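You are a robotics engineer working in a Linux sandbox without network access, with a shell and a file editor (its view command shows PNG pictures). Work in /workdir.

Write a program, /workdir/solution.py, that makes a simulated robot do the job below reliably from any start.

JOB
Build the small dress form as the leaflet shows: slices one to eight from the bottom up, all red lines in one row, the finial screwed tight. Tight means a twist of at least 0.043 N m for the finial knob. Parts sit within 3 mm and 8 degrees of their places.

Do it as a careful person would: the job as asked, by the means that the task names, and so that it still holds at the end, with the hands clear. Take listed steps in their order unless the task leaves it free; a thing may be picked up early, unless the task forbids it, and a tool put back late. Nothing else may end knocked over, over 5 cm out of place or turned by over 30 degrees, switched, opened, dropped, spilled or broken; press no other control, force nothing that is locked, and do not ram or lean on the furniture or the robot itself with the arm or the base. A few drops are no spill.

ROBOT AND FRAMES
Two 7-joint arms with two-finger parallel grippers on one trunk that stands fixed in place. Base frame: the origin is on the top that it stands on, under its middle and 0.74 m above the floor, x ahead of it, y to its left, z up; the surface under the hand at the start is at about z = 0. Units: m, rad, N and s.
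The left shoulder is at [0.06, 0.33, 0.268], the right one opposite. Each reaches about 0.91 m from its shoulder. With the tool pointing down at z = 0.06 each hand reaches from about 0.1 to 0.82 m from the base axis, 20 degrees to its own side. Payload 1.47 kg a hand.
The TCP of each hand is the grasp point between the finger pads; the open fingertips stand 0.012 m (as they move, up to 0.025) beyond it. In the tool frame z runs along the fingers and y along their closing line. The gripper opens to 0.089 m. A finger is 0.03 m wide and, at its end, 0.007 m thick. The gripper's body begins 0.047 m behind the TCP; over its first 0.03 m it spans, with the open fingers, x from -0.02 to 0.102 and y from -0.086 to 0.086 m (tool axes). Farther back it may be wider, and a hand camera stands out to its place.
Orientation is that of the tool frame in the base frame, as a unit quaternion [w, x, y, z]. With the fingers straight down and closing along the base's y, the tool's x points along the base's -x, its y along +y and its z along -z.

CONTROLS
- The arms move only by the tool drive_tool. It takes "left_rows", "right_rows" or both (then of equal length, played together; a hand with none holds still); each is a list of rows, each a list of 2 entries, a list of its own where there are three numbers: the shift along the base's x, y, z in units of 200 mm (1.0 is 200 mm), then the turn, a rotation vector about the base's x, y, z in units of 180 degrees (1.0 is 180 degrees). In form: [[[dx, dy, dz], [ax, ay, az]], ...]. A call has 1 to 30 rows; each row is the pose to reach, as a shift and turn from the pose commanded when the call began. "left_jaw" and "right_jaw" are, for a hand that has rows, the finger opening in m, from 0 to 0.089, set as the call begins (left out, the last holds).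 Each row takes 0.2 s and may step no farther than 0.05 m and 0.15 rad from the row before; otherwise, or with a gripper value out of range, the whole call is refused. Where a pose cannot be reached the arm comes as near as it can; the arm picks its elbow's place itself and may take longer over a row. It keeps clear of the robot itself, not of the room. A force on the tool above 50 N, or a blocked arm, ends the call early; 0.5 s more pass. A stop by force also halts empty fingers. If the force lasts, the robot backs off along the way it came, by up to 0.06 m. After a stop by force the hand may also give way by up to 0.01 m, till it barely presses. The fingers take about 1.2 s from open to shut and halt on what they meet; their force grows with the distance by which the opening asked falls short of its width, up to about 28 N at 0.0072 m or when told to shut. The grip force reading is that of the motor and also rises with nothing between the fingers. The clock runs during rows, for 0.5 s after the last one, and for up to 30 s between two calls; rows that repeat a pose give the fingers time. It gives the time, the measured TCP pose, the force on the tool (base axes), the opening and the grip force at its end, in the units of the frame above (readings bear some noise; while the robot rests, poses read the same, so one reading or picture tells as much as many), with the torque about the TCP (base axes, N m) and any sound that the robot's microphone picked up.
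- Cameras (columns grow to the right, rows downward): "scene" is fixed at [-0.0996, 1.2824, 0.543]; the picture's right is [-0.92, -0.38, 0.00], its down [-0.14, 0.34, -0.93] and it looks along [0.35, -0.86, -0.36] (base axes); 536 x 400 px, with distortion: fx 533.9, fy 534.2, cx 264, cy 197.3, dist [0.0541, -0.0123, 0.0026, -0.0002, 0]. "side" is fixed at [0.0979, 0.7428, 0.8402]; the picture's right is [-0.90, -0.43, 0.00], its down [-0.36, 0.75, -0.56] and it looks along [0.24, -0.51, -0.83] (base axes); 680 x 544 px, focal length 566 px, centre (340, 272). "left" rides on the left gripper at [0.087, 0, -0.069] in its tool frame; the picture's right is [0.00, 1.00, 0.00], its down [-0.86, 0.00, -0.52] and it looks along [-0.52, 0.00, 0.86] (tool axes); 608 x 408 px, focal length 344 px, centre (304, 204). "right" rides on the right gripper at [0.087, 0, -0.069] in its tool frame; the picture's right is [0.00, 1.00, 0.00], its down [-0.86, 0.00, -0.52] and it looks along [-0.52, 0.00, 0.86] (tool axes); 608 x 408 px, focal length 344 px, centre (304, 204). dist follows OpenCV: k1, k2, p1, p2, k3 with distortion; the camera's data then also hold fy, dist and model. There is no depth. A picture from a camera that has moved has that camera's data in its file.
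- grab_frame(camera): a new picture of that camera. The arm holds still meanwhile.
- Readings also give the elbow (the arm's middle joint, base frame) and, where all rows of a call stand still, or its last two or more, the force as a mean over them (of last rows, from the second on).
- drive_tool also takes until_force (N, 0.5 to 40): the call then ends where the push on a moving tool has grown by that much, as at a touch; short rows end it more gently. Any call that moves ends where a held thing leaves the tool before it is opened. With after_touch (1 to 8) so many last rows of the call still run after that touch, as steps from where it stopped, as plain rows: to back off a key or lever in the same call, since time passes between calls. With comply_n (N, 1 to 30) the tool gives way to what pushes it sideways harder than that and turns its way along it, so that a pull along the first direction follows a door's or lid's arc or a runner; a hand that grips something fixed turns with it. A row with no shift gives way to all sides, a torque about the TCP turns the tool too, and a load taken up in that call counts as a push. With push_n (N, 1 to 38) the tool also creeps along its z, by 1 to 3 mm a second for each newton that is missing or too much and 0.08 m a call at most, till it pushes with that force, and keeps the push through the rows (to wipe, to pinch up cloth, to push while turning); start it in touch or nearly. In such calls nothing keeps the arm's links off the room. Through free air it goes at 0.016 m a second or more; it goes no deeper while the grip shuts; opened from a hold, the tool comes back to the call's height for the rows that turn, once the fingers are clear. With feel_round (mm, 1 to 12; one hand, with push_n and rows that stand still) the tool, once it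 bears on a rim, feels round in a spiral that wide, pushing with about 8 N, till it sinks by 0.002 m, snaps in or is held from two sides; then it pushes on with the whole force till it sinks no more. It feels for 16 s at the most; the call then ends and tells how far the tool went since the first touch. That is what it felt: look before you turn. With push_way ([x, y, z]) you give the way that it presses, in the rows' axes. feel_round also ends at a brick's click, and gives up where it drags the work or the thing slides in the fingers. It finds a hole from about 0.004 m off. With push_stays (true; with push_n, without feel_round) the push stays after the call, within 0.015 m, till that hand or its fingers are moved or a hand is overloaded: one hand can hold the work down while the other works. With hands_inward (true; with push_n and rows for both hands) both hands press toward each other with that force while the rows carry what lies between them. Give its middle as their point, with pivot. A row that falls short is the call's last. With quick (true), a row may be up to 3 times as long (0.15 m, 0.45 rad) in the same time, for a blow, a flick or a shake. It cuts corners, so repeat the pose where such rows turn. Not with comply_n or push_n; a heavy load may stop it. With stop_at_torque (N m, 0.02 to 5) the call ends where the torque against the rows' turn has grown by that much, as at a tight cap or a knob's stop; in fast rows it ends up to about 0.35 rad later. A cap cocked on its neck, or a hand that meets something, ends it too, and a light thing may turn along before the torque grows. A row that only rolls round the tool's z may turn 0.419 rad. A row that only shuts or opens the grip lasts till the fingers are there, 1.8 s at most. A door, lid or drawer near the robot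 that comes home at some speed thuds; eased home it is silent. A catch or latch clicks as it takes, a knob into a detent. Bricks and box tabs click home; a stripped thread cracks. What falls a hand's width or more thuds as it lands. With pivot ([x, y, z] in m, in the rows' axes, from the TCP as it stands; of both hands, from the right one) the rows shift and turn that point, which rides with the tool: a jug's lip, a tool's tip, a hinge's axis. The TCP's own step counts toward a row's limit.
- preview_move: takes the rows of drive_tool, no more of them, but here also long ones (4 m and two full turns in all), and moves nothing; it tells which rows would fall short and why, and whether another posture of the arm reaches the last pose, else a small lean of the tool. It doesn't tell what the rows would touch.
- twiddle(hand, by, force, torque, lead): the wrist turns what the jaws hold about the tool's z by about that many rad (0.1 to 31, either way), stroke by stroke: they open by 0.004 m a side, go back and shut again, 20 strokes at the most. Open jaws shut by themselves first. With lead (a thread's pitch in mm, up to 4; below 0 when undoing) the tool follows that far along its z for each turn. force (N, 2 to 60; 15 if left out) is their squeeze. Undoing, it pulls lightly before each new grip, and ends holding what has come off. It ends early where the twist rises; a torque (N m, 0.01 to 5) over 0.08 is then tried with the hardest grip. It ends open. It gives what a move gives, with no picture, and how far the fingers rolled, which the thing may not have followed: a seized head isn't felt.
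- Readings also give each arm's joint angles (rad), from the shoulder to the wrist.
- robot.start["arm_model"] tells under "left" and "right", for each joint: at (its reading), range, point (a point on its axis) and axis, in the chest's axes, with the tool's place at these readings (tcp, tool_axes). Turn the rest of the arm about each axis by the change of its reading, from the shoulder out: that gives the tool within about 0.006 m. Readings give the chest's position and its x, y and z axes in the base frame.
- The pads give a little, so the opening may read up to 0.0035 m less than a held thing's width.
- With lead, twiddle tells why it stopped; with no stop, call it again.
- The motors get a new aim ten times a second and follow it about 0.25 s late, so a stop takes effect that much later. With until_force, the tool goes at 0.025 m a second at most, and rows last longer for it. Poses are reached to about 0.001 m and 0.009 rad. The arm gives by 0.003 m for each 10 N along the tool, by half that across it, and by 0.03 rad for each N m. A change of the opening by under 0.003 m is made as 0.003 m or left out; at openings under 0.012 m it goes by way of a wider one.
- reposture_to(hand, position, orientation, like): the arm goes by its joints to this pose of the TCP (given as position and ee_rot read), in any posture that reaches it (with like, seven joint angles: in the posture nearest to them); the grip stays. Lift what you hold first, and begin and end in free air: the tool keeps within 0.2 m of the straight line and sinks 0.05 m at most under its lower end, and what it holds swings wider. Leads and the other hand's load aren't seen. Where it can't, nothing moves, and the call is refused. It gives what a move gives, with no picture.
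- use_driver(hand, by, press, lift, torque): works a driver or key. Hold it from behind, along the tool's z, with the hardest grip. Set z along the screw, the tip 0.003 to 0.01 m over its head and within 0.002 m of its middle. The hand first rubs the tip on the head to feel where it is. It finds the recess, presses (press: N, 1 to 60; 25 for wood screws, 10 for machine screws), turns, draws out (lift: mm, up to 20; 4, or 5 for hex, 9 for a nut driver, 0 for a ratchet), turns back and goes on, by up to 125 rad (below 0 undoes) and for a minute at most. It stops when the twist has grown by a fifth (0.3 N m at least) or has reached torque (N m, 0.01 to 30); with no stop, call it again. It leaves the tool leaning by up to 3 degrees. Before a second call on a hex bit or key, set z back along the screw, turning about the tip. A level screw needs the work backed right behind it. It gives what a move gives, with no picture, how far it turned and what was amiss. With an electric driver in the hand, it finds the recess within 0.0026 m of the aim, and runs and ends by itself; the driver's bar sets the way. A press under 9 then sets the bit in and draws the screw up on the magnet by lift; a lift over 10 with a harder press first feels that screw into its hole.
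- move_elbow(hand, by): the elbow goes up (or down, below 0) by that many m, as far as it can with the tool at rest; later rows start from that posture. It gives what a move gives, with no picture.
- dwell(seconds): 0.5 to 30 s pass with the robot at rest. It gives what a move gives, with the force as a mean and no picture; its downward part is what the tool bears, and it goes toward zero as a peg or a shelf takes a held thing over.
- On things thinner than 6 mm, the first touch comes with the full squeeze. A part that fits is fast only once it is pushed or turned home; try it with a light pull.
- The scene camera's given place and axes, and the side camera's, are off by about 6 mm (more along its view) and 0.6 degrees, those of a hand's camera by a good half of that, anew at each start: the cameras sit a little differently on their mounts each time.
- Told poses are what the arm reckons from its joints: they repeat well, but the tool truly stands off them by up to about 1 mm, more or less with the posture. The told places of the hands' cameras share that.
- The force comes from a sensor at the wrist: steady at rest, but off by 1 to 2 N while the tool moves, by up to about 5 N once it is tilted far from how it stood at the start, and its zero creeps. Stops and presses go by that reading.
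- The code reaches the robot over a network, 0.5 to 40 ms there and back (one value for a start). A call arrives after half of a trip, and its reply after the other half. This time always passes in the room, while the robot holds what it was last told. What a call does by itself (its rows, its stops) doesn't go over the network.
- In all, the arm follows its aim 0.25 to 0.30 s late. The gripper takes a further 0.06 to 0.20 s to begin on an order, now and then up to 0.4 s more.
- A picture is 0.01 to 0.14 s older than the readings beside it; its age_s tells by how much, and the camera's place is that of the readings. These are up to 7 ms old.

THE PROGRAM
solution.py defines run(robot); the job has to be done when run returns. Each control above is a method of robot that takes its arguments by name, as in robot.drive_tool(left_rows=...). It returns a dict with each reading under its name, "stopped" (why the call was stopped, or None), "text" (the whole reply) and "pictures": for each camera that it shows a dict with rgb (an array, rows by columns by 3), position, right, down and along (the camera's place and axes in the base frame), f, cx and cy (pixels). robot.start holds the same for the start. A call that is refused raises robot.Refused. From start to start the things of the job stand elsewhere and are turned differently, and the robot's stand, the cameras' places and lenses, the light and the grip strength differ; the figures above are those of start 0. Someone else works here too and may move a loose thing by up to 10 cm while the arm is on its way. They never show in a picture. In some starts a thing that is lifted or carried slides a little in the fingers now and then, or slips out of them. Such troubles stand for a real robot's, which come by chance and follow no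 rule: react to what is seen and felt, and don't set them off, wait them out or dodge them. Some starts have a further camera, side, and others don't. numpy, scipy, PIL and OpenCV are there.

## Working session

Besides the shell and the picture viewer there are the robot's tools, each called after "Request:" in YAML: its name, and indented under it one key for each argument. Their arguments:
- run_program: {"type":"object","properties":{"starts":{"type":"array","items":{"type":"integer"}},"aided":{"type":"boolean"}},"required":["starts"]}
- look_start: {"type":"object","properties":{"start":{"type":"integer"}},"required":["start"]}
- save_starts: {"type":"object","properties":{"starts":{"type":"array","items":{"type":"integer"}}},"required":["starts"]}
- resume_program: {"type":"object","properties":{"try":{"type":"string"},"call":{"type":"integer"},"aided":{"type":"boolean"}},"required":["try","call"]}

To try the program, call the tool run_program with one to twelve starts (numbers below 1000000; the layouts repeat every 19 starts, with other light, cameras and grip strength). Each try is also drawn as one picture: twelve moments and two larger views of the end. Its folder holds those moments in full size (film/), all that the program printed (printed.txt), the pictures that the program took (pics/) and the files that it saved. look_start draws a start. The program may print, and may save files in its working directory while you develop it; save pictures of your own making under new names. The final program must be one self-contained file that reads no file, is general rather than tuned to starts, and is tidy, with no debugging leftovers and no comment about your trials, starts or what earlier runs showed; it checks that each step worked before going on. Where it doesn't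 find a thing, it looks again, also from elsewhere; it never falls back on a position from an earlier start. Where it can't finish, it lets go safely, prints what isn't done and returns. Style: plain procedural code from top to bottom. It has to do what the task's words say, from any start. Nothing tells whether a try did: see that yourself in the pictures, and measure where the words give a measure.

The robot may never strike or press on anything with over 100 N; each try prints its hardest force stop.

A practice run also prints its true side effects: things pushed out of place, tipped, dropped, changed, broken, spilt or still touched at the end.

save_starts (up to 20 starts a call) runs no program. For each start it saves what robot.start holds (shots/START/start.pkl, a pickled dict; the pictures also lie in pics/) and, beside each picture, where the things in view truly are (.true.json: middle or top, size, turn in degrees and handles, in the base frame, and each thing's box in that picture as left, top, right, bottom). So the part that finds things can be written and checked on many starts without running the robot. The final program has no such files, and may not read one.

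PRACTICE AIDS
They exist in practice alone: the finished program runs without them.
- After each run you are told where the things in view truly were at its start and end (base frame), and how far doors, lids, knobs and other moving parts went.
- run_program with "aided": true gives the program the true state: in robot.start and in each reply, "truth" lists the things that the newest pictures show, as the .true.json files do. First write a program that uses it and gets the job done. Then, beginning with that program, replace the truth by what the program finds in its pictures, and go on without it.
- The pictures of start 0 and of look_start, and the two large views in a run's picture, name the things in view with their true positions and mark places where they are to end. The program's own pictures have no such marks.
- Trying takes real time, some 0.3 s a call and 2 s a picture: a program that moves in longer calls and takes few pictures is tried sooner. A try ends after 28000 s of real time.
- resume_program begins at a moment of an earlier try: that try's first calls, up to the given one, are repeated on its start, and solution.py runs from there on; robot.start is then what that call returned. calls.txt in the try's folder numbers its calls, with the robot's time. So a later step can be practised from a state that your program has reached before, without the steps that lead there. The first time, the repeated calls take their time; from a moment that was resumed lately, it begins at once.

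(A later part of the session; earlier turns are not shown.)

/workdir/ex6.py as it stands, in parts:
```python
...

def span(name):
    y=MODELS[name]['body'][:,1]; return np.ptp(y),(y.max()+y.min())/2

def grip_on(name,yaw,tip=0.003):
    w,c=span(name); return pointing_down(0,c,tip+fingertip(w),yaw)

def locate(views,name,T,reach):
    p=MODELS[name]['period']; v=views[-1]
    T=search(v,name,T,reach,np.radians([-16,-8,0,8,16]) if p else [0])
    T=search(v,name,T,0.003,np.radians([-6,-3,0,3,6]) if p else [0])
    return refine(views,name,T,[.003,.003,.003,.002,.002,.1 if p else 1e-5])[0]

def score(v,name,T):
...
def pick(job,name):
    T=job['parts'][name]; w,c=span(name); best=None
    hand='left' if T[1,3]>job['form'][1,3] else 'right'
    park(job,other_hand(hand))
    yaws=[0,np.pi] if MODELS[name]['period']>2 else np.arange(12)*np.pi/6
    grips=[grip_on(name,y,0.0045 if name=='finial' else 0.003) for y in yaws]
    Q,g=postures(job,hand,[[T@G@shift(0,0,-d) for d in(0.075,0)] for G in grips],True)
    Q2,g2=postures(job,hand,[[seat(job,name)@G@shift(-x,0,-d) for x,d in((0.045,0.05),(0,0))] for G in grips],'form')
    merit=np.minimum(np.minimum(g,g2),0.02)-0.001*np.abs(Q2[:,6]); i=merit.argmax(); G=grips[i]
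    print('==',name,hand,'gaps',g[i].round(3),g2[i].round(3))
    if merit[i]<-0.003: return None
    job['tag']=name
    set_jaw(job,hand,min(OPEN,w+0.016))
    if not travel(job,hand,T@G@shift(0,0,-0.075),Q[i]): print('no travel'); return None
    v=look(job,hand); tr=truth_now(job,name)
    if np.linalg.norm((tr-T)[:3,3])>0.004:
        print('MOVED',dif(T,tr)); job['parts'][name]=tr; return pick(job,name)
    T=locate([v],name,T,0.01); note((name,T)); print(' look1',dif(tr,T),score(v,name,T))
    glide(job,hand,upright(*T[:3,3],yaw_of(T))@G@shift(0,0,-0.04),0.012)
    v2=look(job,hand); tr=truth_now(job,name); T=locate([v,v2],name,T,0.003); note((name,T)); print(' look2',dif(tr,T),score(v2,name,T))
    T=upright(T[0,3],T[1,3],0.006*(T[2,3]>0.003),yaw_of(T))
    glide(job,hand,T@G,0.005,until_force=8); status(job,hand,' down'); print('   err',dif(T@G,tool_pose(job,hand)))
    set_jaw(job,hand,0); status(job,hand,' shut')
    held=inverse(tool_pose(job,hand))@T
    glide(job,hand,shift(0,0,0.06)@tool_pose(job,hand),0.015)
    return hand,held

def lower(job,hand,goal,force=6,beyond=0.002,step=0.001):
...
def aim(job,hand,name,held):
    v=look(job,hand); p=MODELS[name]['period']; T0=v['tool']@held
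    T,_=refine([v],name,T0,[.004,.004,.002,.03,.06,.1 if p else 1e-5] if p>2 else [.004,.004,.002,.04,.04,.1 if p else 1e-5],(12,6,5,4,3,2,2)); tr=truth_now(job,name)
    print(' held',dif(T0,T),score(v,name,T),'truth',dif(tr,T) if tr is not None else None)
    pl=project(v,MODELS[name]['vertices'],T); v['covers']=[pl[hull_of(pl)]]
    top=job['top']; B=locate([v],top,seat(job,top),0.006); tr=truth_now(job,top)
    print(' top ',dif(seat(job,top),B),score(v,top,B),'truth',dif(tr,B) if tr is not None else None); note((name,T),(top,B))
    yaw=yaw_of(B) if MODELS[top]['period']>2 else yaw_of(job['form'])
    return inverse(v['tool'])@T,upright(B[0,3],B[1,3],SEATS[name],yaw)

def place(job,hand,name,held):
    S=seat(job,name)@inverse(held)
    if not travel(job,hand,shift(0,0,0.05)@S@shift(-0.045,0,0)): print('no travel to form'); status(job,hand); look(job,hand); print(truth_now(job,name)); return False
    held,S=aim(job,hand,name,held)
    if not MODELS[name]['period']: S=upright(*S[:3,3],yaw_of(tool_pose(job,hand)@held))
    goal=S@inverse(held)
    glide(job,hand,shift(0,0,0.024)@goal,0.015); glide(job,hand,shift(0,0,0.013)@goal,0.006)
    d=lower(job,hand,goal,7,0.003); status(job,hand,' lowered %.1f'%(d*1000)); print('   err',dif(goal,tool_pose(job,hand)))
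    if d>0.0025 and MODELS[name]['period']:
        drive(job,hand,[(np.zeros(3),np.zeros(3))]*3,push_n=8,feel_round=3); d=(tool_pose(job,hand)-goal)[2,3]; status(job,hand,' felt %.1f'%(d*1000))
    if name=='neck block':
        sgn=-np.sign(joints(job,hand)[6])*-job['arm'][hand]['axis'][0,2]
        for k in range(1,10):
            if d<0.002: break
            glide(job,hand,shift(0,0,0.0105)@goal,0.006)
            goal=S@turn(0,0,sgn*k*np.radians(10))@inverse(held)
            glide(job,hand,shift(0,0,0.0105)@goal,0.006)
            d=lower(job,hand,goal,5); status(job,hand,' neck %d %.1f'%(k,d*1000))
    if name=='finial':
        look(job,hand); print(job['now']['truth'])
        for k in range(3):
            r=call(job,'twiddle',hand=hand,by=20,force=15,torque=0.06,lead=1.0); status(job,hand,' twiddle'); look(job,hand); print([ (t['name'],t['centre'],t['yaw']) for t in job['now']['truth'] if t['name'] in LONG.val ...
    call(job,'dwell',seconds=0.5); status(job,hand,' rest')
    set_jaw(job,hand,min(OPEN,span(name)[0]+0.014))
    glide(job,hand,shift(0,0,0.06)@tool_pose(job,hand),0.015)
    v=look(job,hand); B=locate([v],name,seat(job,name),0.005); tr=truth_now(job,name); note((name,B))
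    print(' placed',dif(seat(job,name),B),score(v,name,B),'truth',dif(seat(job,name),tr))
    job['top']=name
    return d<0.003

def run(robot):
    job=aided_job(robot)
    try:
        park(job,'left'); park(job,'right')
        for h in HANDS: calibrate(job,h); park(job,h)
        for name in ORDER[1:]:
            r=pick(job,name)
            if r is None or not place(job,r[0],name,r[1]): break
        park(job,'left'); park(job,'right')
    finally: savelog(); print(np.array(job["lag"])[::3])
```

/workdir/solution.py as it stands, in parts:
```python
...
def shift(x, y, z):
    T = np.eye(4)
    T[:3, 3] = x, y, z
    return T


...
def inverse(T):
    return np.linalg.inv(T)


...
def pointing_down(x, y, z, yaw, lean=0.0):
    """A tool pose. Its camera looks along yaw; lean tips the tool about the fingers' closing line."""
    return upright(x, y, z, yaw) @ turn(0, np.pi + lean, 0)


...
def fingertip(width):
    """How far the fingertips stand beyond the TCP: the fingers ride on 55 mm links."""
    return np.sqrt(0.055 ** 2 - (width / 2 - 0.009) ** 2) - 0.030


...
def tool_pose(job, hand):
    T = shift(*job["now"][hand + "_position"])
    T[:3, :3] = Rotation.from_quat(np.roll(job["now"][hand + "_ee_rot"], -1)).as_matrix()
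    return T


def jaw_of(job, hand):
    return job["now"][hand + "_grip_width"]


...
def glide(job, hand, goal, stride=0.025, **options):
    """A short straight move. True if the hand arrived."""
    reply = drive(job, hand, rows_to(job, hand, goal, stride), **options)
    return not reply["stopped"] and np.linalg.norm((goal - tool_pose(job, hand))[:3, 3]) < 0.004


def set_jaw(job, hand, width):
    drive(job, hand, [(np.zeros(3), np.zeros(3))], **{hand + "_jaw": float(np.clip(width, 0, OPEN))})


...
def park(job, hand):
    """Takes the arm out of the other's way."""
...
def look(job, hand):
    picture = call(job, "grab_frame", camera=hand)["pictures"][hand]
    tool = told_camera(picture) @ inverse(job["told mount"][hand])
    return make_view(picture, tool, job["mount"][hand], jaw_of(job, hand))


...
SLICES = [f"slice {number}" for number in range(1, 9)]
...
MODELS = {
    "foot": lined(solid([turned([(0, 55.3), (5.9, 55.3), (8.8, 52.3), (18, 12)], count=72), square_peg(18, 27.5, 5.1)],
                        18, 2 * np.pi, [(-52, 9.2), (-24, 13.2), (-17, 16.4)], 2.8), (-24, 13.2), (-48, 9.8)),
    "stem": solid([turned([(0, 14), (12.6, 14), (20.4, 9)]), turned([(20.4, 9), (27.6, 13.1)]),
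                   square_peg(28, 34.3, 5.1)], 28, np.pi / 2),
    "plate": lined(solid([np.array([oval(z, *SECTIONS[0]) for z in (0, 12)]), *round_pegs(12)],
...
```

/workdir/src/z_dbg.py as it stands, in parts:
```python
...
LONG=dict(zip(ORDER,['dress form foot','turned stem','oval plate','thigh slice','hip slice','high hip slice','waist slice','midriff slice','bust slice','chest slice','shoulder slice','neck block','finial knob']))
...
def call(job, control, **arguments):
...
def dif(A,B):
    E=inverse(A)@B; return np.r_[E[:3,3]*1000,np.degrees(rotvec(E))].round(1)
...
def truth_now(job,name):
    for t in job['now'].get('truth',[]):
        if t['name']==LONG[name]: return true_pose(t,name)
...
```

Request:
run_program:
  starts: [12]
  aided: true

```text
start 12: the program ran to its end; ended at 271 s after 197 calls; force stops 0; side effects: none; picture: runs/010_start12/film.png
truly, at the start (base frame, m): dress form foot middle [0.351, 0.104, 0.015], turned -163.0 degrees; turned stem middle [0.138, -0.04, 0.018], turned -145.0 degrees; oval plate middle [0.272, 0.273, 0.016], turned -90.0 degrees; thigh slice middle [0.282, -0.101, 0.019], turned -74.0 degrees; hip slice middle [0.445, 0.397, 0.019], turned -97.0 degrees; high hip slice middle [0.444, -0.177, 0.019], turned -81.0 degrees; waist slice middle [0.361, 0.248, 0.019], turned -25.0 degrees; midriff slice middle [0.354, -0.209, 0.019], turned -152.0 degrees; bust slice middle [0.266, 0.398, 0.019], turned -99.0 degrees; chest slice middle [0.438, -0.053, 0.019], turned -88.0 degrees; shoulder slice middle [0.356, 0.397, 0.019], turned -82.0 degrees; neck block middle [0.442, 0.307, 0.018], turned -44.0 degrees; finial knob middle [0.436, -0.264, 0.011], turned 54.0 degrees; dress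 form leaflet middle [0.616, 0.084, 0.133], turned -87.0 degrees; slice tray middle [0.357, 0.335, 0.005], turned -90.0 degrees; stem tray middle [0.357, -0.115, 0.005], turned -90.0 degrees
truly, at the end (base frame, m): dress form foot middle [0.351, 0.104, 0.015], turned -163.0 degrees; turned stem middle [0.138, -0.04, 0.018], turned -145.0 degrees; oval plate middle [0.272, 0.273, 0.016], turned -90.0 degrees; thigh slice middle [0.282, -0.099, 0.019], turned -74.0 degrees; hip slice middle [0.445, 0.397, 0.019], turned -97.0 degrees; high hip slice middle [0.446, -0.174, 0.019], turned -81.0 degrees; waist slice middle [0.361, 0.248, 0.019], turned -26.0 degrees; midriff slice middle [0.354, -0.209, 0.019], turned -152.0 degrees; bust slice middle [0.266, 0.398, 0.019], turned -99.0 degrees; chest slice middle [0.434, -0.05, 0.019], turned -87.0 degrees; shoulder slice middle [0.353, 0.397, 0.019], turned -81.0 degrees; neck block middle [0.442, 0.307, 0.018], turned -44.0 degrees; finial knob middle [0.436, -0.264, 0.011], turned 54.0 degrees; stem tray middle [0.357, -0.113, 0.005], turned -90.0 degrees; dress form leaflet middle [0.616, 0.084, 0.133], turned -87.0 degrees; yellow t-shirt middle [0.341, 0.657, 0.032], its own corners (two of the hem, then the upper outer ends) [[0.337, 0.736, 0.001], [0.345, 0.664, 0.001], [0.243, 0.608, 0.001], [0.418, 0.712, 0.001]], the middle of its top edge [0.318, 0.573, 0.005], 20% lying open
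2, 0.01, 0.0] w 0.0468 27.3
 up right #152 t204.3 [ 354.6 -209.2   59.9] yaw -152.3 F [0.1, 0.1, -0.2] M [0.0, 0.01, -0.01] w 0.0468 26.9
  held [ 0.3 -0.1  0.5  0.2  0.6  0.4] edge 0.61 mark 0.79 truth [ 0.3 -0.5  0.3  0.  -0.1  0.3] [0] 0.0468 26.9
  held [ 0.3 -0.1  0.5  0.2  0.6  0.4] edge 0.59 mark 0.78 truth [ 0.2 -0.5 -0.5  0.  -0.1  0.3] [0] 0.0468 27.0
== slice 7 two pegs err [ 0.2 -0.9  0.9 -0.1 -0.  -0.2]
 shut right #164 t222.6 [443.6 -50.2  49.3] yaw -177.8 F [-0.2, 0.2, 0.1] M [-0.02, -0.02, 0.0] w 0.0316 28.1
 up right #165 t223.6 [444.1 -50.5  68.3] yaw -177.8 F [0.1, 0.1, -0.2] M [0.0, 0.01, -0.01] w 0.0316 28.1
  held [-1.1  0.1  0.1  0.8 -0.3  0.4] edge 0.68 mark 0.80 truth [-1.4 -0.7 -0.6 -0.1 -0.2  0. ] [0] 0.0316 28.1
  held [-1.1  0.1  0.1  0.8 -0.3  0.4] edge 0.68 mark 0.80 truth [-1.4 -0.6 -0.6 -0.1 -0.2  0. ] [0] 0.0316 27.7
== slice 7 soft err [0.  0.7 0.2 0.2 0.1 0.2]
 shut right #177 t241.2 [439.1 -51.   29.2] yaw 91.9 F [0.4, 0.3, 1.0] M [-0.01, 0.02, -0.02] w 0.0536 5.0
   ! 178 t242 drive_tool stopped in row 2 (right hand): the held thing left the tool; the commanded pose is now the measured one
 up right #178 t242.2 [438.5 -50.9  47.7] yaw 91.9 F [0.4, 0.2, 0.4] M [-0.01, 0.05, -0.01] w 0.0512 0.2
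  held [ 0.2 -0.2  0.2 -0.1  0.4 -0.5] edge 0.14 mark -0.08 truth [  0.2  -2.9 -19.2  -0.1  -0.1  -0.1] [0] 0.0512 0.2
  held [ 5.7 -2.5 -1.6  0.3 -3.7  0.3] edge 0.27 mark -0.06 truth [  0.1  -2.8 -19.1  -0.2  -0.1  -0.1] [0] 0.0512 0.0
   ! 182 t251 drive_tool stopped in row 5 (right hand): the force on the tool changed by as much as was asked
== slice 7 high err [ 0.1  0.1 -0.1 -0.2  0.1 -0.1]
 shut right #190 t258.8 [437.9 -51.3  39.2] yaw 93.0 F [0.1, -0.3, 0.9] M [-0.01, 0.03, 0.0] w 0.0496 26.5
 up right #191 t259.7 [437.4 -51.5  58.8] yaw 93.0 F [-0.1, 0.1, -0.3] M [-0.02, -0.01, -0.01] w 0.0484 24.4
  held [ 0.1 -2.1 -0.8  2.9 -0.6 -0.1] edge 0.59 mark 0.92 truth [-0.6 -3.1 -4.  -0.  -0.   0.1] [3] 0.0484 24.4
  held [ 0.1 -2.1 -0.8  3.  -0.7 -0.1] edge 0.59 mark 0.92 truth [-0.6 -3.3 -3.9 -0.  -0.   0.1] [3] 0.0484 24.0
   ! 195 t268 drive_tool stopped in row 5 (right hand): the force on the tool changed by as much as was asked
[[ 0.2 -0.3 -0.1  0.   0.  -0.1]
 [ 0.1  0.2  0.2  0.2  0.   0.1]
 [ 0.4 -0.2  0.1  0.1  0.2 -0. ]
 [-0.1  0.2 -0.1  0.  -0.   0.1]
 [-0.4  0.1  0.3  0.   0.1 -0.1]
 [-0.1  0.5  0.1  0.1 -0.   0. ]
 [ 0.   0.2 -0.2  0.1 -0.1  0.1]
 [ 0.   0.3 -0.1  0.1  0.2 -0. ]
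 [-0.2  0.2 -0.1  0.2 -0.  -0.1]]
```

```bash
cd /workdir; cut -c1-170 runs/010_start12/printed.txt | grep -v "force on the tool changed" | grep -v " up "
```

```text
calib left 9 [-0.2  0.2  0.1 -0.1  0.   0.5] [ 2.7  5.5  1.5 -0.4  0.1 -0. ]
== slice 8 peg err [ 0.4  0.5  0.6 -0.2 -0.1  0.2]
 shut left #26 t31.1 [357.6 397.8  49.3] yaw -82.1 F [0.1, -0.4, 0.3] M [0.08, -0.02, 0.01] w 0.0079 27.8
  held [-0.   0.4  0.4  0.3  0.6 -0.5] edge 0.73 mark 0.26 truth [ 0.2  0.5 -0.2  0.  -0.1 -0.1] [0] 0.0079 27.7
  held [-0.   0.4  0.4  0.3  0.6 -0.5] edge 0.74 mark 0.25 truth [ 0.3  0.3 -0.   0.  -0.1 -0.1] [0] 0.0079 27.9
== slice 8 low full err [-0.6  0.1  0.1 -0.2 -0.2  0.2]
 shut left #39 t49.8 [357.3 396.6  31.5] yaw -82.1 F [-1.4, -0.5, 5.1] M [0.02, 0.17, 0.0] w 0.0439 25.8
   ! 40 t51 drive_tool stopped in row 2 (left hand): the held thing left the tool; the commanded pose is now the measured one
  held [-4.5 -3.9 -1.9 -2.   1.6 -5.5] edge 0.34 mark 0.09 truth [  0.1  -0.7 -19.1   0.1  -0.2   0. ] [0] 0.0079 27.7
  held [-4.5 -4.1 -1.4 -3.   0.6 -6.1] edge 0.34 mark 0.12 truth [  0.1  -0.7 -19.2   0.1  -0.2  -0. ] [0] 0.0079 27.4
== slice 8 low soft err [ 0.4 -0.6  0.1 -0.1 -0.1 -0. ]
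 shut left #52 t67.3 [355.4 398.1  30.9] yaw -82.1 F [1.0, 0.0, 2.6] M [0.0, 0.0, 0.01] w 0.0444 5.2
   ! 53 t68 drive_tool stopped in row 2 (left hand): the held thing left the tool; the commanded pose is now the measured one
  held [-0.3  0.2  0.4  2.4  1.1  0. ] edge 0.17 mark -0.19 truth [ -0.7  -1.8 -19.2   0.2   0.1   0.1] [0] 0.0424 0.0
  held [-0.8  0.3  1.   3.   0.8 -0.4] edge 0.18 mark -0.21 truth [ -0.6  -1.8 -19.2   0.3   0.1   0.1] [0] 0.0424 0.0
calib right 9 [-0.1 -0.   0.2 -0.1  0.   0.2] [-0.2  2.1 -2.7 -0.1  0.   0. ]
== slice 3 two pegs err [ 0.2 -0.6 -0.1 -0.3  0.3 -0.1]
 shut right #86 t110.6 [ 443.  -176.    49.9] yaw -170.8 F [0.0, 0.3, 0.6] M [-0.06, 0.04, -0.01] w 0.0316 27.8
  held [-0.7  0.4  0.7  0.4  0.1 -0.2] edge 0.68 mark 0.86 truth [-0.4 -0.1 -0.5 -0.1 -0.1  0. ] [0] 0.0316 27.9
  held [-0.7  0.4  0.7  0.4  0.1 -0.2] edge 0.67 mark 0.86 truth [-0.4 -0.1 -0.4 -0.1 -0.1 -0. ] [0] 0.0316 28.2
== slice 3 soft err [ 0.2 -0.5 -0.7 -0.  -0.4  0.4]
 shut right #99 t129.6 [ 445.6 -176.6   29.9] yaw 98.6 F [-0.1, -0.1, 0.1] M [0.02, -0.02, -0.01] w 0.0508 5.4
  held [ 0.1  1.1  0.6 -1.1  0.1  0.3] edge 0.68 mark 0.93 truth [-0.6  1.6 -1.  -0.1  0.  -0.1] [1] 0.0504 5.1
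  held [ 0.1  1.1  0.6 -1.2  0.1  0.3] edge 0.67 mark 0.92 truth [-0.6  1.5 -0.9 -0.1  0.  -0. ] [1] 0.0504 4.7
== slice 3 thick peg err [ 0.6 -0.2  0.6 -0.  -0.4 -0.2]
 shut right #112 t147.3 [ 443.6 -164.9   49.2] yaw 99.6 F [-0.1, 0.1, 0.3] M [-0.03, -0.02, 0.0] w 0.0089 28.3
  held [ 0.3  0.4  0.6  0.  -0.  -0.2] edge 0.69 mark 0.56 truth [ 0.1  0.4  0.4 -0.2 -0.   0.5] [0] 0.0089 27.6
  held [ 0.3  0.4  0.6  0.  -0.  -0.2] edge 0.70 mark 0.57 truth [ 0.   0.5 -0.3 -0.2  0.   0.5] [0] 0.0089 28.2
== slice 5 two pegs err [ 0.3  0.   0.1 -0.2 -0.   0.3]
 shut right #125 t165.7 [ 356.4 -212.4   49.4] yaw 117.7 F [0.2, 0.0, 0.3] M [0.0, 0.01, -0.01] w 0.0316 28.1
  held [-0.1  0.   0.7  0.4  0.1  0.1] edge 0.61 mark 0.93 truth [-0.  -0.8  0.2  0.  -0.2 -0. ] [0] 0.0316 27.6
  held [-0.1  0.   0.8  0.4  0.1  0.2] edge 0.62 mark 0.93 truth [-0.3 -0.7  0.4  0.  -0.1 -0. ] [0] 0.0316 27.9
== slice 5 soft err [ 0.3 -0.3 -0.8  0.  -0.1  0.4]
 shut right #138 t185.9 [ 355.5 -208.9   33.2] yaw -152.6 F [-1.2, -0.9, 7.9] M [-0.25, -0.03, -0.02] w 0.0473 8.8
  held [-0.1 -0.6 -1.7 -0.3  0.5  0.3] edge 0.59 mark 0.80 truth [ 0.5 -1.  -2.4  0.4 -0.3  0.2] [1] 0.0473 8.5
  held [-0.1 -0.6 -1.7 -0.3  0.5  0.3] edge 0.60 mark 0.80 truth [ 0.6 -1.1 -2.4  0.4 -0.2  0.2] [1] 0.0473 8.0
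== slice 5 high err [ 0.   0.2  0.   0.1 -0.1  0.1]
 shut right #151 t203.4 [ 355.  -209.3   40.3] yaw -152.3 F [0.0, -0.1, 0.2] M [0.02, 0.01, 0.0] w 0.0468 27.3
  held [ 0.3 -0.1  0.5  0.2  0.6  0.4] edge 0.61 mark 0.79 truth [ 0.3 -0.5  0.3  0.  -0.1  0.3] [0] 0.0468 26.9
  held [ 0.3 -0.1  0.5  0.2  0.6  0.4] edge 0.59 mark 0.78 truth [ 0.2 -0.5 -0.5  0.  -0.1  0.3] [0] 0.0468 27.0
== slice 7 two pegs err [ 0.2 -0.9  0.9 -0.1 -0.  -0.2]
 shut right #164 t222.6 [443.6 -50.2  49.3] yaw -177.8 F [-0.2, 0.2, 0.1] M [-0.02, -0.02, 0.0] w 0.0316 28.1
  held [-1.1  0.1  0.1  0.8 -0.3  0.4] edge 0.68 mark 0.80 truth [-1.4 -0.7 -0.6 -0.1 -0.2  0. ] [0] 0.0316 28.1
  held [-1.1  0.1  0.1  0.8 -0.3  0.4] edge 0.68 mark 0.80 truth [-1.4 -0.6 -0.6 -0.1 -0.2  0. ] [0] 0.0316 27.7
== slice 7 soft err [0.  0.7 0.2 0.2 0.1 0.2]
 shut right #177 t241.2 [439.1 -51.   29.2] yaw 91.9 F [0.4, 0.3, 1.0] M [-0.01, 0.02, -0.02] w 0.0536 5.0
   ! 178 t242 drive_tool stopped in row 2 (right hand): the held thing left the tool; the commanded pose is now the measured one
  held [ 0.2 -0.2  0.2 -0.1  0.4 -0.5] edge 0.14 mark -0.08 truth [  0.2  -2.9 -19.2  -0.1  -0.1  -0.1] [0] 0.0512 0.2
  held [ 5.7 -2.5 -1.6  0.3 -3.7  0.3] edge 0.27 mark -0.06 truth [  0.1  -2.8 -19.1  -0.2  -0.1  -0.1] [0] 0.0512 0.0
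== slice 7 high err [ 0.1  0.1 -0.1 -0.2  0.1 -0.1]
 shut right #190 t258.8 [437.9 -51.3  39.2] yaw 93.0 F [0.1, -0.3, 0.9] M [-0.01, 0.03, 0.0] w 0.0496 26.5
  held [ 0.1 -2.1 -0.8  2.9 -0.6 -0.1] edge 0.59 mark 0.92 truth [-0.6 -3.1 -4.  -0.  -0.   0.1] [3] 0.0484 24.4
  held [ 0.1 -2.1 -0.8  3.  -0.7 -0.1] edge 0.59 mark 0.92 truth [-0.6 -3.3 -3.9 -0.  -0.   0.1] [3] 0.0484 24.0
[[ 0.2 -0.3 -0.1  0.   0.  -0.1]
 [ 0.1  0.2  0.2  0.2  0.   0.1]
 [ 0.4 -0.2  0.1  0.1  0.2 -0. ]
 [-0.1  0.2 -0.1  0.  -0.   0.1]
 [-0.4  0.1  0.3  0.   0.1 -0.1]
 [-0.1  0.5  0.1  0.1 -0.   0. ]
 [ 0.   0.2 -0.2  0.1 -0.1  0.1]
 [ 0.   0.3 -0.1  0.1  0.2 -0. ]
 [-0.2  0.2 -0.1  0.2 -0.  -0.1]]
```

```bash
cd /workdir; python - <<'EOF'
s=open('ex6.py').read()
a=s.index('def span('); b=s.index('def locate')
s=s[:a]+'''def span(name):
    if name=='slice 8': return 0.008,0
    if name in SLICES or name=='plate': return 0.0318,0
    return 2*MODELS[name]['radius'],0

def grip_on(name,yaw):
    w,c=span(name)
    if name=='slice 8': return pointing_down(0,0,0.019+fingertip(w),yaw)
    if name in SLICES or name=='plate': return pointing_down(-0.00065,0,MODELS[name]['rise']+0.001+fingertip(w),yaw+np.pi/2)
    return pointing_down(0,0,(0.005 if name=='finial' else 0.003)+fingertip(w),yaw)

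'''+s[b:]
s=s.replace("grip_on(name,y,0.0045 if name=='finial' else 0.003)","grip_on(name,y)")
s=s.replace("for d in(0.075,0)]","for d in(0.06,0)]").replace("T@G@shift(0,0,-0.075)","T@G@shift(0,0,-0.06)").replace("@G@shift(0,0,-0.04),0.012)","@G@shift(0,0,-0.025),0.012)")
s=s.replace("""    v=look(job,hand); tr=truth_now(job,name)
    if np.linalg.norm((tr-T)[:3,3])>0.004:
        print('MOVED',dif(T,tr)); job['parts'][name]=tr; return pick(job,name)
""","""    def moved():
        tr=truth_now(job,name)
        if tr is not None and np.linalg.norm((tr-T)[:3,3])<0.004: return False
        glide(job,hand,shift(0,0,0.15)@tool_pose(job,hand),0.04); look(job,hand); tr=truth_now(job,name)
        if tr is None: park(job,hand); call(job,'grab_frame',camera='scene'); tr=truth_now(job,name)
        print('MOVED',dif(T,tr)); job['parts'][name]=tr; return True
    v=look(job,hand); tr=truth_now(job,name)
    if moved(): return pick(job,name)
""")
s=s.replace("v2=look(job,hand); tr=truth_now(job,name); T=","v2=look(job,hand); tr=truth_now(job,name)\n    if moved(): return pick(job,name)\n    T=")
s=s.replace("    held=inverse(tool_pose(job,hand))@T\n","    held=inverse(tool_pose(job,hand))@T\n    if jaw_of(job,hand)<w-0.004:\n        set_jaw(job,hand,w+0.016); look(job,hand); moved(); return pick(job,name)\n")
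s=s.replace("[.004,.004,.002,.03,.06,.1 if p else 1e-5] if p>2 else [.004,.004,.002,.04,.04,.1 if p else 1e-5]","[.004,.004,.002,.02,.02,.1 if p else 1e-5]")
s=s.replace("shift(0,0,0.05)@S@shift(-0.045,0,0)","shift(0,0,0.05)@S@shift(-0.035,0,0)").replace("((0.045,0.05),(0,0))","((0.035,0.05),(0,0))")
s=s.replace("""            r=pick(job,name)
            if r is None or not place(job,r[0],name,r[1]): break
""","""            for k in range(3):
                r=pick(job,name); ok=r and place(job,r[0],name,r[1])
                if ok!='lost': break
                set_jaw(job,r[0],0.05); park(job,r[0]); call(job,'grab_frame',camera='scene'); print('LOST',[t for t in job['now']['truth'] if t['name']==LONG[name]]); job['parts'][name]=truth_now(job,name)
            if not ok: break
""")
s=s.replace("    held,S=aim(job,hand,name,held)\n","    if jaw_of(job,hand)<span(name)[0]-0.004: return 'lost'\n    held,S=aim(job,hand,name,held)\n")
s=s.replace("print(truth_now(job,name)); return False","print(truth_now(job,name)); return 'lost'")
s=s.replace('; print(np.array(job["lag"])[::3])','')
open('ex6.py','w').write(s)
EOF
cat src/[a-f]_*.py src/z_dbg.py ex6.py > solution.py; python -m pyflakes solution.py 2>/dev/null; python -c "import ast;ast.parse(open('solution.py').read())"
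```

```text
(no output)
```

Request:
run_program:
  starts: [8,12]
  aided: true

```text
start 8: the program ran to its end; ended at 504 s after 270 calls; force stops 0; side effects: none; picture: runs/011_start8/film.png
truly, at the start (base frame, m): dress form foot middle [0.364, -0.036, 0.015], turned -110.0 degrees; turned stem middle [0.16, -0.137, 0.018], turned -117.0 degrees; oval plate middle [0.271, 0.122, 0.016], turned -88.0 degrees; thigh slice middle [0.359, -0.203, 0.019], turned -86.0 degrees; hip slice middle [0.439, 0.253, 0.019], turned -95.0 degrees; high hip slice middle [0.444, -0.327, 0.019], turned -81.0 degrees; waist slice middle [0.356, 0.126, 0.019], turned -91.0 degrees; midriff slice middle [0.354, -0.327, 0.019], turned -84.0 degrees; bust slice middle [0.26, 0.247, 0.019], turned -97.0 degrees; chest slice middle [0.457, -0.182, 0.019], turned 95.0 degrees; shoulder slice middle [0.35, 0.25, 0.019], turned -80.0 degrees; neck block middle [0.466, 0.156, 0.018], turned 28.0 degrees; finial knob middle [0.462, -0.41, 0.011], turned 10.0 degrees; stem tray middle [0.357, -0.265, 0.005], turned -90.0 degrees; slice tray middle [0.354, 0.188, 0.005], turned -88.0 degrees; dress form leaflet middle [0.63, -0.044, 0.133], turned -89.0 degrees
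truly, at the end (base frame, m): dress form foot middle [0.364, -0.036, 0.015], turned -110.0 degrees; turned stem middle [0.364, -0.036, 0.036], turned -114.0 degrees; oval plate middle [0.364, -0.036, 0.056], turned -118.0 degrees; thigh slice middle [0.365, -0.036, 0.071], turned -120.0 degrees; hip slice middle [0.365, -0.036, 0.089], turned -122.0 degrees; high hip slice middle [0.365, -0.036, 0.107], turned -124.0 degrees; waist slice middle [0.364, -0.035, 0.124], turned -126.0 degrees; midriff slice middle [0.362, -0.033, 0.142], turned -128.0 degrees; bust slice middle [0.361, -0.031, 0.16], turned -130.0 degrees; chest slice middle [0.361, -0.031, 0.178], turned -132.0 degrees; shoulder slice middle [0.364, -0.033, 0.196], turned -134.0 degrees; neck block middle [0.365, -0.034, 0.213], turned -138.0 degrees; finial knob middle [0.365, -0.034, 0.228], turned -138.0 degrees; yellow t-shirt middle [0.341, 0.507, 0.032], its own corners (two of the hem, then the upper outer ends) [[0.337, 0.586, 0.001], [0.345, 0.514, 0.001], [0.243, 0.458, 0.001], [0.418, 0.562, 0.001]], the middle of its top edge [0.318, 0.423, 0.005], 20% lying open; stem tray middle [0.359, -0.266, 0.005], turned -90.0 degrees; slice tray middle [0.353, 0.188, 0.005], turned -88.0 degrees
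.036, 0.015], -110.0), ('turned stem', [0.364, -0.036, 0.036], -114.0), ('oval plate', [0.364, -0.036, 0.056], -118.0), ('thigh slice', [0.366, -0.036, 0.071], -118.0), ('hip slice', [0.366, -0.036, 0.089], -118.0), ('high hip slice', [0.366, -0.035, 0.107], -119.0), ('waist slice', [0.364, -0.034, 0.124], -121.0), ('midriff slice', [0.362, -0.032, 0.142], -123.0), ('bust slice', [0.361, -0.031, 0.16], -125.0), ('chest slice', [0.362, -0.031, 0.178], -127.0), ('shoulder slice', [0.365, -0.033, 0.196], -129.0), ('neck block', [0.366, -0.033, 0.213], -133.0), ('finial knob', [0.366, -0.033, 0.231], -100.0)]
   ! 262 t464 twiddle fingers rolled: 15.708|strokes: 6
 twiddle right #262 t464.4 [364.7 -29.5 254.5] yaw 69.4 F [0.5, 0.3, 0.1] M [-0.03, 0.07, 0.0] w 0.0323 0.1
[('dress form foot', [0.364, -0.036, 0.015], -110.0), ('turned stem', [0.364, -0.036, 0.036], -114.0), ('oval plate', [0.364, -0.036, 0.056], -118.0), ('thigh slice', [0.365, -0.036, 0.071], -119.0), ('hip slice', [0.365, -0.036, 0.089], -120.0), ('high hip slice', [0.365, -0.035, 0.107], -122.0), ('waist slice', [0.363, -0.034, 0.124], -124.0), ('midriff slice', [0.362, -0.032, 0.142], -126.0), ('bust slice', [0.36, -0.031, 0.16], -128.0), ('chest slice', [0.361, -0.03, 0.178], -130.0), ('shoulder slice', [0.364, -0.033, 0.196], -132.0), ('neck block', [0.365, -0.033, 0.213], -136.0), ('finial knob', [0.365, -0.033, 0.228], 89.0)]
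   ! 264 t499 twiddle fingers rolled: 4.171|strokes: 4|stopped: the twist at the wrist rose to the torque asked for
 twiddle right #264 t498.9 [364.8 -30.  254.4] yaw -126.5 F [0.5, 0.3, 0.0] M [-0.03, 0.08, 0.01] w 0.0326 0.0
[('dress form foot', [0.364, -0.036, 0.015], -110.0), ('turned stem', [0.364, -0.036, 0.036], -114.0), ('oval plate', [0.364, -0.036, 0.056], -118.0), ('thigh slice', [0.365, -0.036, 0.071], -120.0), ('hip slice', [0.365, -0.036, 0.089], -122.0), ('high hip slice', [0.365, -0.036, 0.107], -124.0), ('waist slice', [0.364, -0.035, 0.124], -126.0), ('midriff slice', [0.362, -0.033, 0.142], -128.0), ('bust slice', [0.361, -0.031, 0.16], -130.0), ('chest slice', [0.361, -0.031, 0.178], -132.0), ('shoulder slice', [0.364, -0.033, 0.196], -134.0), ('neck block', [0.365, -0.034, 0.213], -138.0), ('finial knob', [0.365, -0.034, 0.228], -138.0)]
 rest right #266 t499.9 [364.8 -30.1 254.4] yaw -126.5 F [0.5, 0.3, 0.0] M [-0.04, 0.07, 0.01] w 0.0326 0.1
 placed [-2.7  0.7  0.4 -0.  -0.  -0. ] edge 0.69 mark 0.00 truth [ -1.8   1.1  -1.    0.    0.  -27.7]

start 12: the program ran to its end; ended at 96 s after 65 calls; force stops 0; side effects: none; picture: runs/011_start12/film.png
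truly, at the start (base frame, m): dress form foot middle [0.351, 0.104, 0.015], turned -163.0 degrees; turned stem middle [0.138, -0.04, 0.018], turned -145.0 degrees; oval plate middle [0.272, 0.273, 0.016], turned -90.0 degrees; thigh slice middle [0.282, -0.101, 0.019], turned -74.0 degrees; hip slice middle [0.445, 0.397, 0.019], turned -97.0 degrees; high hip slice middle [0.444, -0.177, 0.019], turned -81.0 degrees; waist slice middle [0.361, 0.248, 0.019], turned -25.0 degrees; midriff slice middle [0.354, -0.209, 0.019], turned -152.0 degrees; bust slice middle [0.266, 0.398, 0.019], turned -99.0 degrees; chest slice middle [0.438, -0.053, 0.019], turned -88.0 degrees; shoulder slice middle [0.356, 0.397, 0.019], turned -82.0 degrees; neck block middle [0.442, 0.307, 0.018], turned -44.0 degrees; finial knob middle [0.436, -0.264, 0.011], turned 54.0 degrees; dress form leaflet middle [0.616, 0.084, 0.133], turned -87.0 degrees; slice tray middle [0.357, 0.335, 0.005], turned -90.0 degrees; stem tray middle [0.357, -0.115, 0.005], turned -90.0 degrees
truly, at the end (base frame, m): dress form foot middle [0.351, 0.104, 0.015], turned -163.0 degrees; turned stem middle [0.434, 0.189, 0.018], turned -114.0 degrees; oval plate middle [0.272, 0.273, 0.016], turned -90.0 degrees; thigh slice middle [0.282, -0.101, 0.019], turned -74.0 degrees; hip slice middle [0.445, 0.397, 0.019], turned -97.0 degrees; high hip slice middle [0.444, -0.177, 0.019], turned -81.0 degrees; waist slice middle [0.361, 0.248, 0.019], turned -25.0 degrees; midriff slice middle [0.354, -0.209, 0.019], turned -152.0 degrees; bust slice middle [0.266, 0.398, 0.019], turned -99.0 degrees; chest slice middle [0.438, -0.053, 0.019], turned -88.0 degrees; shoulder slice middle [0.356, 0.397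, 0.019], turned -82.0 degrees; neck block middle [0.442, 0.307, 0.018], turned -44.0 degrees; finial knob middle [0.436, -0.264, 0.011], turned 54.0 degrees; yellow t-shirt middle [0.341, 0.657, 0.032], its own corners (two of the hem, then the upper outer ends) [[0.337, 0.736, 0.001], [0.345, 0.664, 0.001], [0.243, 0.608, 0.001], [0.418, 0.712, 0.001]], the middle of its top edge [0.318, 0.573, 0.005], 20% lying open; slice tray middle [0.357, 0.335, 0.005], turned -90.0 degrees; stem tray middle [0.357, -0.115, 0.005], turned -90.0 degrees
calib left 9 [-0.2  0.1  0.1 -0.1  0.   0.5] [ 2.9  5.4  1.5 -0.5  0.1 -0. ]
calib right 9 [ 0.   0.1  0.3 -0.1  0.   0.2] [-0.2  2.2 -2.8 -0.1  0.1 -0. ]
== stem right gaps 0.013 0.076
MOVED [-70.5 -15.3   0.    0.    0.    0. ]
== stem right gaps 0.028 0.076
 look1 [ 0.1 -0.1 -0.1 -0.  -0.   0.9] edge 0.59 mark 0.00
 look2 [-0.1 -0.   0.  -0.  -0.   0.2] edge 0.57 mark 0.00
 down right #52 t63.1 [187.7  13.   27.6] yaw -114.5 F [0.2, 0.1, 0.1] M [-0.01, 0.03, 0.0] w 0.0437 0.1
   err [ 0.2  0.6  0.2  0.1 -0.1 -0.3]
 shut right #53 t64.5 [187.6  13.   27.6] yaw -114.5 F [0.1, 0.0, 0.0] M [0.0, 0.02, 0.0] w 0.0276 28.1
 held [-0.2  0.4  0.4 -0.1  0.   0.2] edge 0.56 mark 0.00 truth [ 0.3  0.6  0.4 -0.3  0.1  0. ]
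 top  [-0.2 -0.   0.5 -0.   0.   0.1] edge 0.74 mark 0.99 truth [-0.4  0.2  0.5 -0.   0.   0.8]
   ! 58 t71 drive_tool stopped in row 2 (right hand): the held thing left the tool; the commanded pose is now the measured one
   ! 59 t72 drive_tool stopped in row 4 (right hand): the force on the tool changed by as much as was asked
 lowered 9.2 right #59 t71.9 [350.6 103.   54.4] yaw -132.4 F [-0.2, 0.0, 0.5] M [-0.01, -0.01, 0.0] w 0.0 22.2
   err [-1.5 -0.1 -9.2  0.  -0.4  0.2]
   ! 60 t89 drive_tool the right tool went since the first touch: [-0.0021, 0.004, -0.0001]
 felt 9.3 right #60 t89.1 [349.3 108.2  54.5] yaw -132.2 F [-2.1, -2.3, 7.7] M [-0.07, 0.04, -0.01] w 0.0 22.2
 rest right #61 t90.1 [349.3 108.2  54.5] yaw -132.2 F [-2.1, -2.2, 7.7] M [-0.08, 0.04, -0.02] w 0.0 22.9
 placed [ 1.7 -7.  -1.6 -0.  -0.  -1. ] edge 0.15 mark 0.00 truth [-104.8  -55.9  -18.     0.     0.    48.3]
```

```bash
cd /workdir; cut -c1-150 runs/011_start8/printed.txt | grep -v "force on the tool changed" | grep -v "^ *\[" | grep -v -E "look1|rest| down | shut |look2"; ls runs/011_start12/film; sed -n 54,62p runs/011_start12/calls.txt
```

```text
calib left 8 [-0.3 -1.   0.2 -0.1 -0.  -0.4] [-0.5 -0.6 -3.5  0.  -0.2 -0.1]
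calib right 9 [-0.2  0.2  0.3 -0.1 -0.   0.1] [ 2.   1.4 -0.7  0.   0.2  0.1]
== stem right gaps 0.018 0.076
   err [-0.2  0.4  0.4  0.3 -0.   0.3]
 held [ 0.3  0.3  0.4  0.1  0.1 -0.9] edge 0.53 mark 0.00 truth [-0.4 -0.4  0.1 -0.1  0.2 -0.2]
 top  [-0.1  0.3  0.7 -0.  -0.  -0. ] edge 0.77 mark 0.99 truth [-0.5 -0.5  0.7 -0.  -0.  -0.3]
 lowered 0.3 right #52 t67.1 [363.  -35.7  45.2] yaw -139.5 F [-0.5, 0.0, 0.7] M [-0.1, -0.02, 0.01] w 0.0275 27.8
   err [-0.7 -0.2 -0.3  0.2  0.2 -0.2]
 placed [-0.3 -0.1  0.8 -0.  -0.  -0.1] edge 0.51 mark 0.00 truth [-0.2 -0.4  0.   0.   0.   0.3]
== plate left gaps 0.032 0.032
   err [ 0.3  0.9 -0.2  0.2 -0.1  0.1]
 held [ 0.8  0.2  0.6 -0.   0.  -0.1] edge 0.67 mark 0.96 truth [ 0.3  0.2  0.2 -0.2 -0.1 -0.5]
 top  [-0.  -0.   0.1 -0.  -0.   0.7] edge 0.59 mark 0.00 truth [ 0.2  0.4  0.1 -0.  -0.   0.4]
 lowered 0.7 left #70 t89.3 [364.8 -35.2  83.9] yaw 159.6 F [-0.5, 2.0, 5.8] M [-0.01, 0.12, 0.0] w 0.0317 28.0
   err [ 1.4  0.  -0.7  0.1  0.1  0.1]
 placed [-0.2  1.1  0.9  0.  -0.  -0.1] edge 0.69 mark 0.98 truth [0.1 0.8 0.  0.  0.  0.3]
== slice 1 right gaps 0.049 0.132
   err [ 0.4  0.2 -0.7  0.2 -0.1 -0.1]
 held [ 0.1 -0.1  0.2  0.4  0.1  0. ] edge 0.64 mark 0.59 truth [-0.9 -0.4 -0.   0.4  0.  -0.2]
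 top  [-0.3  1.1  0.9  0.  -0.   0.1] edge 0.70 mark 0.97 truth [-0.3  0.3  0.9  0.  -0.  -0.2]
 lowered -0.2 right #89 t113.2 [365.2 -34.8 101.9] yaw 160.1 F [-0.3, 0.0, 0.7] M [-0.04, -0.03, 0.0] w 0.0317 27.9
   err [-0.2 -0.1  0.2 -0.4  0.  -0.1]
 placed [-0.6  1.1  0.3  0.  -0.   0. ] edge 0.57 mark 0.95 truth [-0.3  0.9  0.   0.   0.   0.3]
== slice 2 left gaps 0.032 0.032
   err [ 0.6  0.4 -0.   0.2 -0.2  0. ]
 held [ 0.4  0.6  0.7  0.5  0.2 -0.3] edge 0.64 mark 0.43 truth [ 0.3 -0.2 -0.   0.4  0.4 -0.5]
 top  [-0.4  1.2  0.   0.  -0.   0.2] edge 0.62 mark 0.96 truth [-0.1  0.3  0.   0.  -0.  -0.1]
 lowered 0.5 left #107 t135.3 [366.3 -34.9 119.4] yaw 160.3 F [0.2, 0.4, 1.2] M [-0.01, 0.04, 0.0] w 0.0317 27.8
   err [ 1.  -0.2 -0.5  0.  -0.6 -0.2]
 placed [-1.3  0.1 -0.6  0.   0.   0.9] edge 0.49 mark 0.96 truth [-1.2  0.6  0.   0.   0.   1.3]
== slice 3 right gaps 0.047 0.141
   err [-0.1 -0.5  0.1 -0.   0.  -0.2]
 held [ 0.5  0.2  0.4  0.4  0.  -0.1] edge 0.64 mark 0.64 truth [-0.5 -0.2  0.3  0.4 -0.  -0.5]
 top  [-1.3  0.8  0.2  0.1 -0.   1.3] edge 0.60 mark 0.97 truth [-0.1  0.2  0.2  0.1 -0.  -0. ]
 lowered 0.3 right #126 t160.3 [366.  -33.4 137.8] yaw 161.5 F [-1.1, -0.8, 6.3] M [-0.2, 0.11, 0.0] w 0.0317 28.1
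   err [ 1.1 -0.6 -0.3 -0.2 -0.3 -0.1]
 placed [-1.8  1.1  0.2  0.   0.   1.2] edge 0.50 mark 0.97 truth [-1.2  1.   0.   0.   0.   1.3]
== slice 4 left gaps 0.025 0.032
   err [-0.   0.6 -0.6  0.2  0.2 -0. ]
 held [ 0.4  0.5  0.7  0.6  0.1 -0.2] edge 0.60 mark 0.53 truth [ 0.1  0.   0.1  0.4  0.3 -0.7]
 top  [-1.6  0.9 -0.1 -0.   0.   1.2] edge 0.45 mark 0.98 truth [-0.4 -0.1 -0.1 -0.   0.  -0.1]
 lowered 0.4 left #145 t186.0 [365.2 -34.5 155.7] yaw 160.9 F [-0.5, 0.9, 5.6] M [0.07, 0.01, 0.01] w 0.0317 27.8
   err [ 0.7  0.8 -0.4  0.2  0.1  0.3]
 placed [-1.3  1.2  0.3  0.  -0.   0.8] edge 0.52 mark 0.96 truth [-1.5  0.7  0.   0.   0.   1.3]
== slice 5 right gaps 0.08 0.141
   err [ 0.4 -0.4  0.5 -0.1 -0.   0. ]
 held [-0.3 -0.   0.3  0.5  0.1 -0. ] edge 0.64 mark 0.65 truth [-0.6 -0.5  0.7  0.4 -0.  -0.3]
 top  [-1.5  1.3 -0.1  0.  -0.   1.1] edge 0.48 mark 0.96 truth [ 0.   0.6 -0.1  0.  -0.  -0.2]
 lowered 0.0 right #164 t211.6 [367.2 -32.9 172.8] yaw 161.0 F [-0.4, 0.0, 6.1] M [-0.2, 0.12, 0.0] w 0.0317 27.5
   err [ 0.6 -1.3 -0.  -0.4  0.  -0.2]
 placed [-2.2  1.  -0.4  0.   0.   1.5] edge 0.49 mark 0.95 truth [-1.8  1.   0.   0.   0.   1.3]
== slice 6 left gaps 0.025 0.032
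   err [ 0.7  0.2 -0.2  0.4  0.2  0.1]
 held [ 0.1 -0.2  0.4  0.4  0.1  0. ] edge 0.64 mark 0.42 truth [-0.8  0.4  0.4  0.5  0.3 -0.3]
 top  [-2.3  1.3 -0.4  0.   0.   1.6] edge 0.52 mark 0.97 truth [-0.6  0.4 -0.4  0.   0.   0.4]
 lowered 0.1 left #182 t236.9 [368.2 -33.7 191.6] yaw 161.2 F [-0.2, 0.9, 5.4] M [0.05, 0.02, -0.01] w 0.0317 27.4
   err [ 1.4 -0.2 -0.1 -0.2 -0.2 -0. ]
 placed [-2.5  1.2  0.1  0.   0.   1.3] edge 0.48 mark 0.94 truth [-2.5  1.4  0.   0.   0.   2.3]
== slice 7 right gaps 0.038 0.141
   err [-0.4 -0.  -0.6  0.  -0.1 -0.1]
 held [ 0.   0.1 -0.2 -0.4  0.1  0. ] edge 0.69 mark 0.91 truth [ 0.6  0.1 -0.2 -0.3 -0.  -0.3]
 top  [-2.4  1.  -0.6 -0.  -0.   1.8] edge 0.54 mark 0.95 truth [ 0.1 -0.5 -0.6 -0.  -0.  -0.4]
 lowered -0.3 right #201 t263.5 [366.3 -32.4 209.9] yaw -18.5 F [-0.5, -0.1, 5.4] M [-0.02, 0.0, 0.0] w 0.0317 28.2
   err [-0.8  0.8  0.3  0.3 -0.2  0. ]
 placed [-2.3  1.8 -0.8 -0.  -0.   1.6] edge 0.56 mark 0.98 truth [-2.8  1.8 -1.   0.   0.   2.3]
== slice 8 left gaps 0.032 0.032
   err [ 0.3  0.4  0.1 -0.2  0.5 -0.3]
 held [ 0.5 -0.8  0.7  0.1 -0.2  0.6] edge 0.62 mark 0.73 truth [ 0.3 -0.9  0.6  0.1 -0.4  0.4]
 top  [-1.9  1.3 -0.5 -0.  -0.   2.4] edge 0.66 mark 0.95 truth [ 0.9 -0.5  0.5 -0.  -0.   0.1]
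 lowered -0.4 left #220 t289.2 [366.3 -34.  226.6] yaw 71.8 F [-0.2, 0.2, 5.5] M [0.0, 0.08, 0.01] w 0.008 27.9
   err [-0.2 -0.7  0.4  0.4 -0.1  0.1]
 placed [-3.2  1.8 -0.9  0.   0.   1.8] edge 0.57 mark 0.96 truth [-3.1  2.3 -1.   0.   0.   1.3]
== neck block left gaps 0.026 0.032
   err [ 0.3  0.1  0.1 -0.   0.  -0.1]
 held [ 0.6 -1.2 -0.3 -0.3 -0.2  0. ] edge 0.55 mark 0.00 truth [-0.7 -1.1 -0.4 -0.3 -0.2 -1.3]
 top  [-2.5  2.1 -0.3 -0.   0.   1.6] edge 0.55 mark 0.98 truth [ 0.6 -0.1  0.7 -0.   0.   0.3]
 lowered -0.9 left #239 t314.7 [366.6 -35.3 230.4] yaw 129.6 F [0.1, -0.2, 3.5] M [0.08, 0.11, 0.0] w 0.0256 28.5
   err [0.5 0.7 0.9 0.  0.  0.3]
 placed [-2.2  2.  -1.8 -0.  -0.   0. ] edge 0.66 mark 0.00 truth [-2.1  2.  -1.   0.   0.   0.3]
== finial right gaps 0.06 0.141
   err [-0.1 -0.3 -4.3 -0.1  0.2  0.1]
 held [ 1.3  0.3 -0.4  0.   0.1  0. ] edge 0.69 mark 0.00 truth [ 0.5 -0.2 -0.2  0.  -0.1 -0.2]
 top  [-2.3  2.4 -0.6  0.   0.  -0. ] edge 0.65 mark 0.00 truth [-0.1  0.3  0.4  0.   0.  -0.3]
 lowered 5.0 right #258 t342.2 [367.4 -33.1 258.4] yaw -110.4 F [0.1, 0.3, 1.1] M [-0.06, 0.02, 0.0] w 0.0221 27.7
   err [ 0.5  0.7 -5.   0.1 -0.2  0.3]
   ! 260 t404 twiddle fingers rolled: 18.85|strokes: 7
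 twiddle right #260 t404.4 [366.3 -31.8 256.4] yaw 69.5 F [-0.1, 0.5, -0.1] M [-0.08, -0.03, 0.0] w 0.0323 0.1
   ! 262 t464 twiddle fingers rolled: 15.708|strokes: 6
 twiddle right #262 t464.4 [364.7 -29.5 254.5] yaw 69.4 F [0.5, 0.3, 0.1] M [-0.03, 0.07, 0.0] w 0.0323 0.1
   ! 264 t499 twiddle fingers rolled: 4.171|strokes: 4|stopped: the twist at the wrist rose to the torque asked for
 twiddle right #264 t498.9 [364.8 -30.  254.4] yaw -126.5 F [0.5, 0.3, 0.0] M [-0.03, 0.08, 0.01] w 0.0326 0.0
 placed [-2.7  0.7  0.4 -0.  -0.  -0. ] edge 0.69 mark 0.00 truth [ -1.8   1.1  -1.    0.    0.  -27.7]
00_0s.png
01_7s.png
02_19s.png
03_28s.png
04_33s.png
05_39s.png
06_50s.png
07_56s.png
08_62s.png
09_68s.png
10_94s.png
11_96s.png
54 65.8 s drive_tool
55 68.0 s reposture_to
56 68.0 s grab_frame
57 69.2 s drive_tool
58 70.6 s drive_tool
59 71.9 s drive_tool
60 89.1 s drive_tool
61 90.1 s dwell
62 93.0 s drive_tool
```

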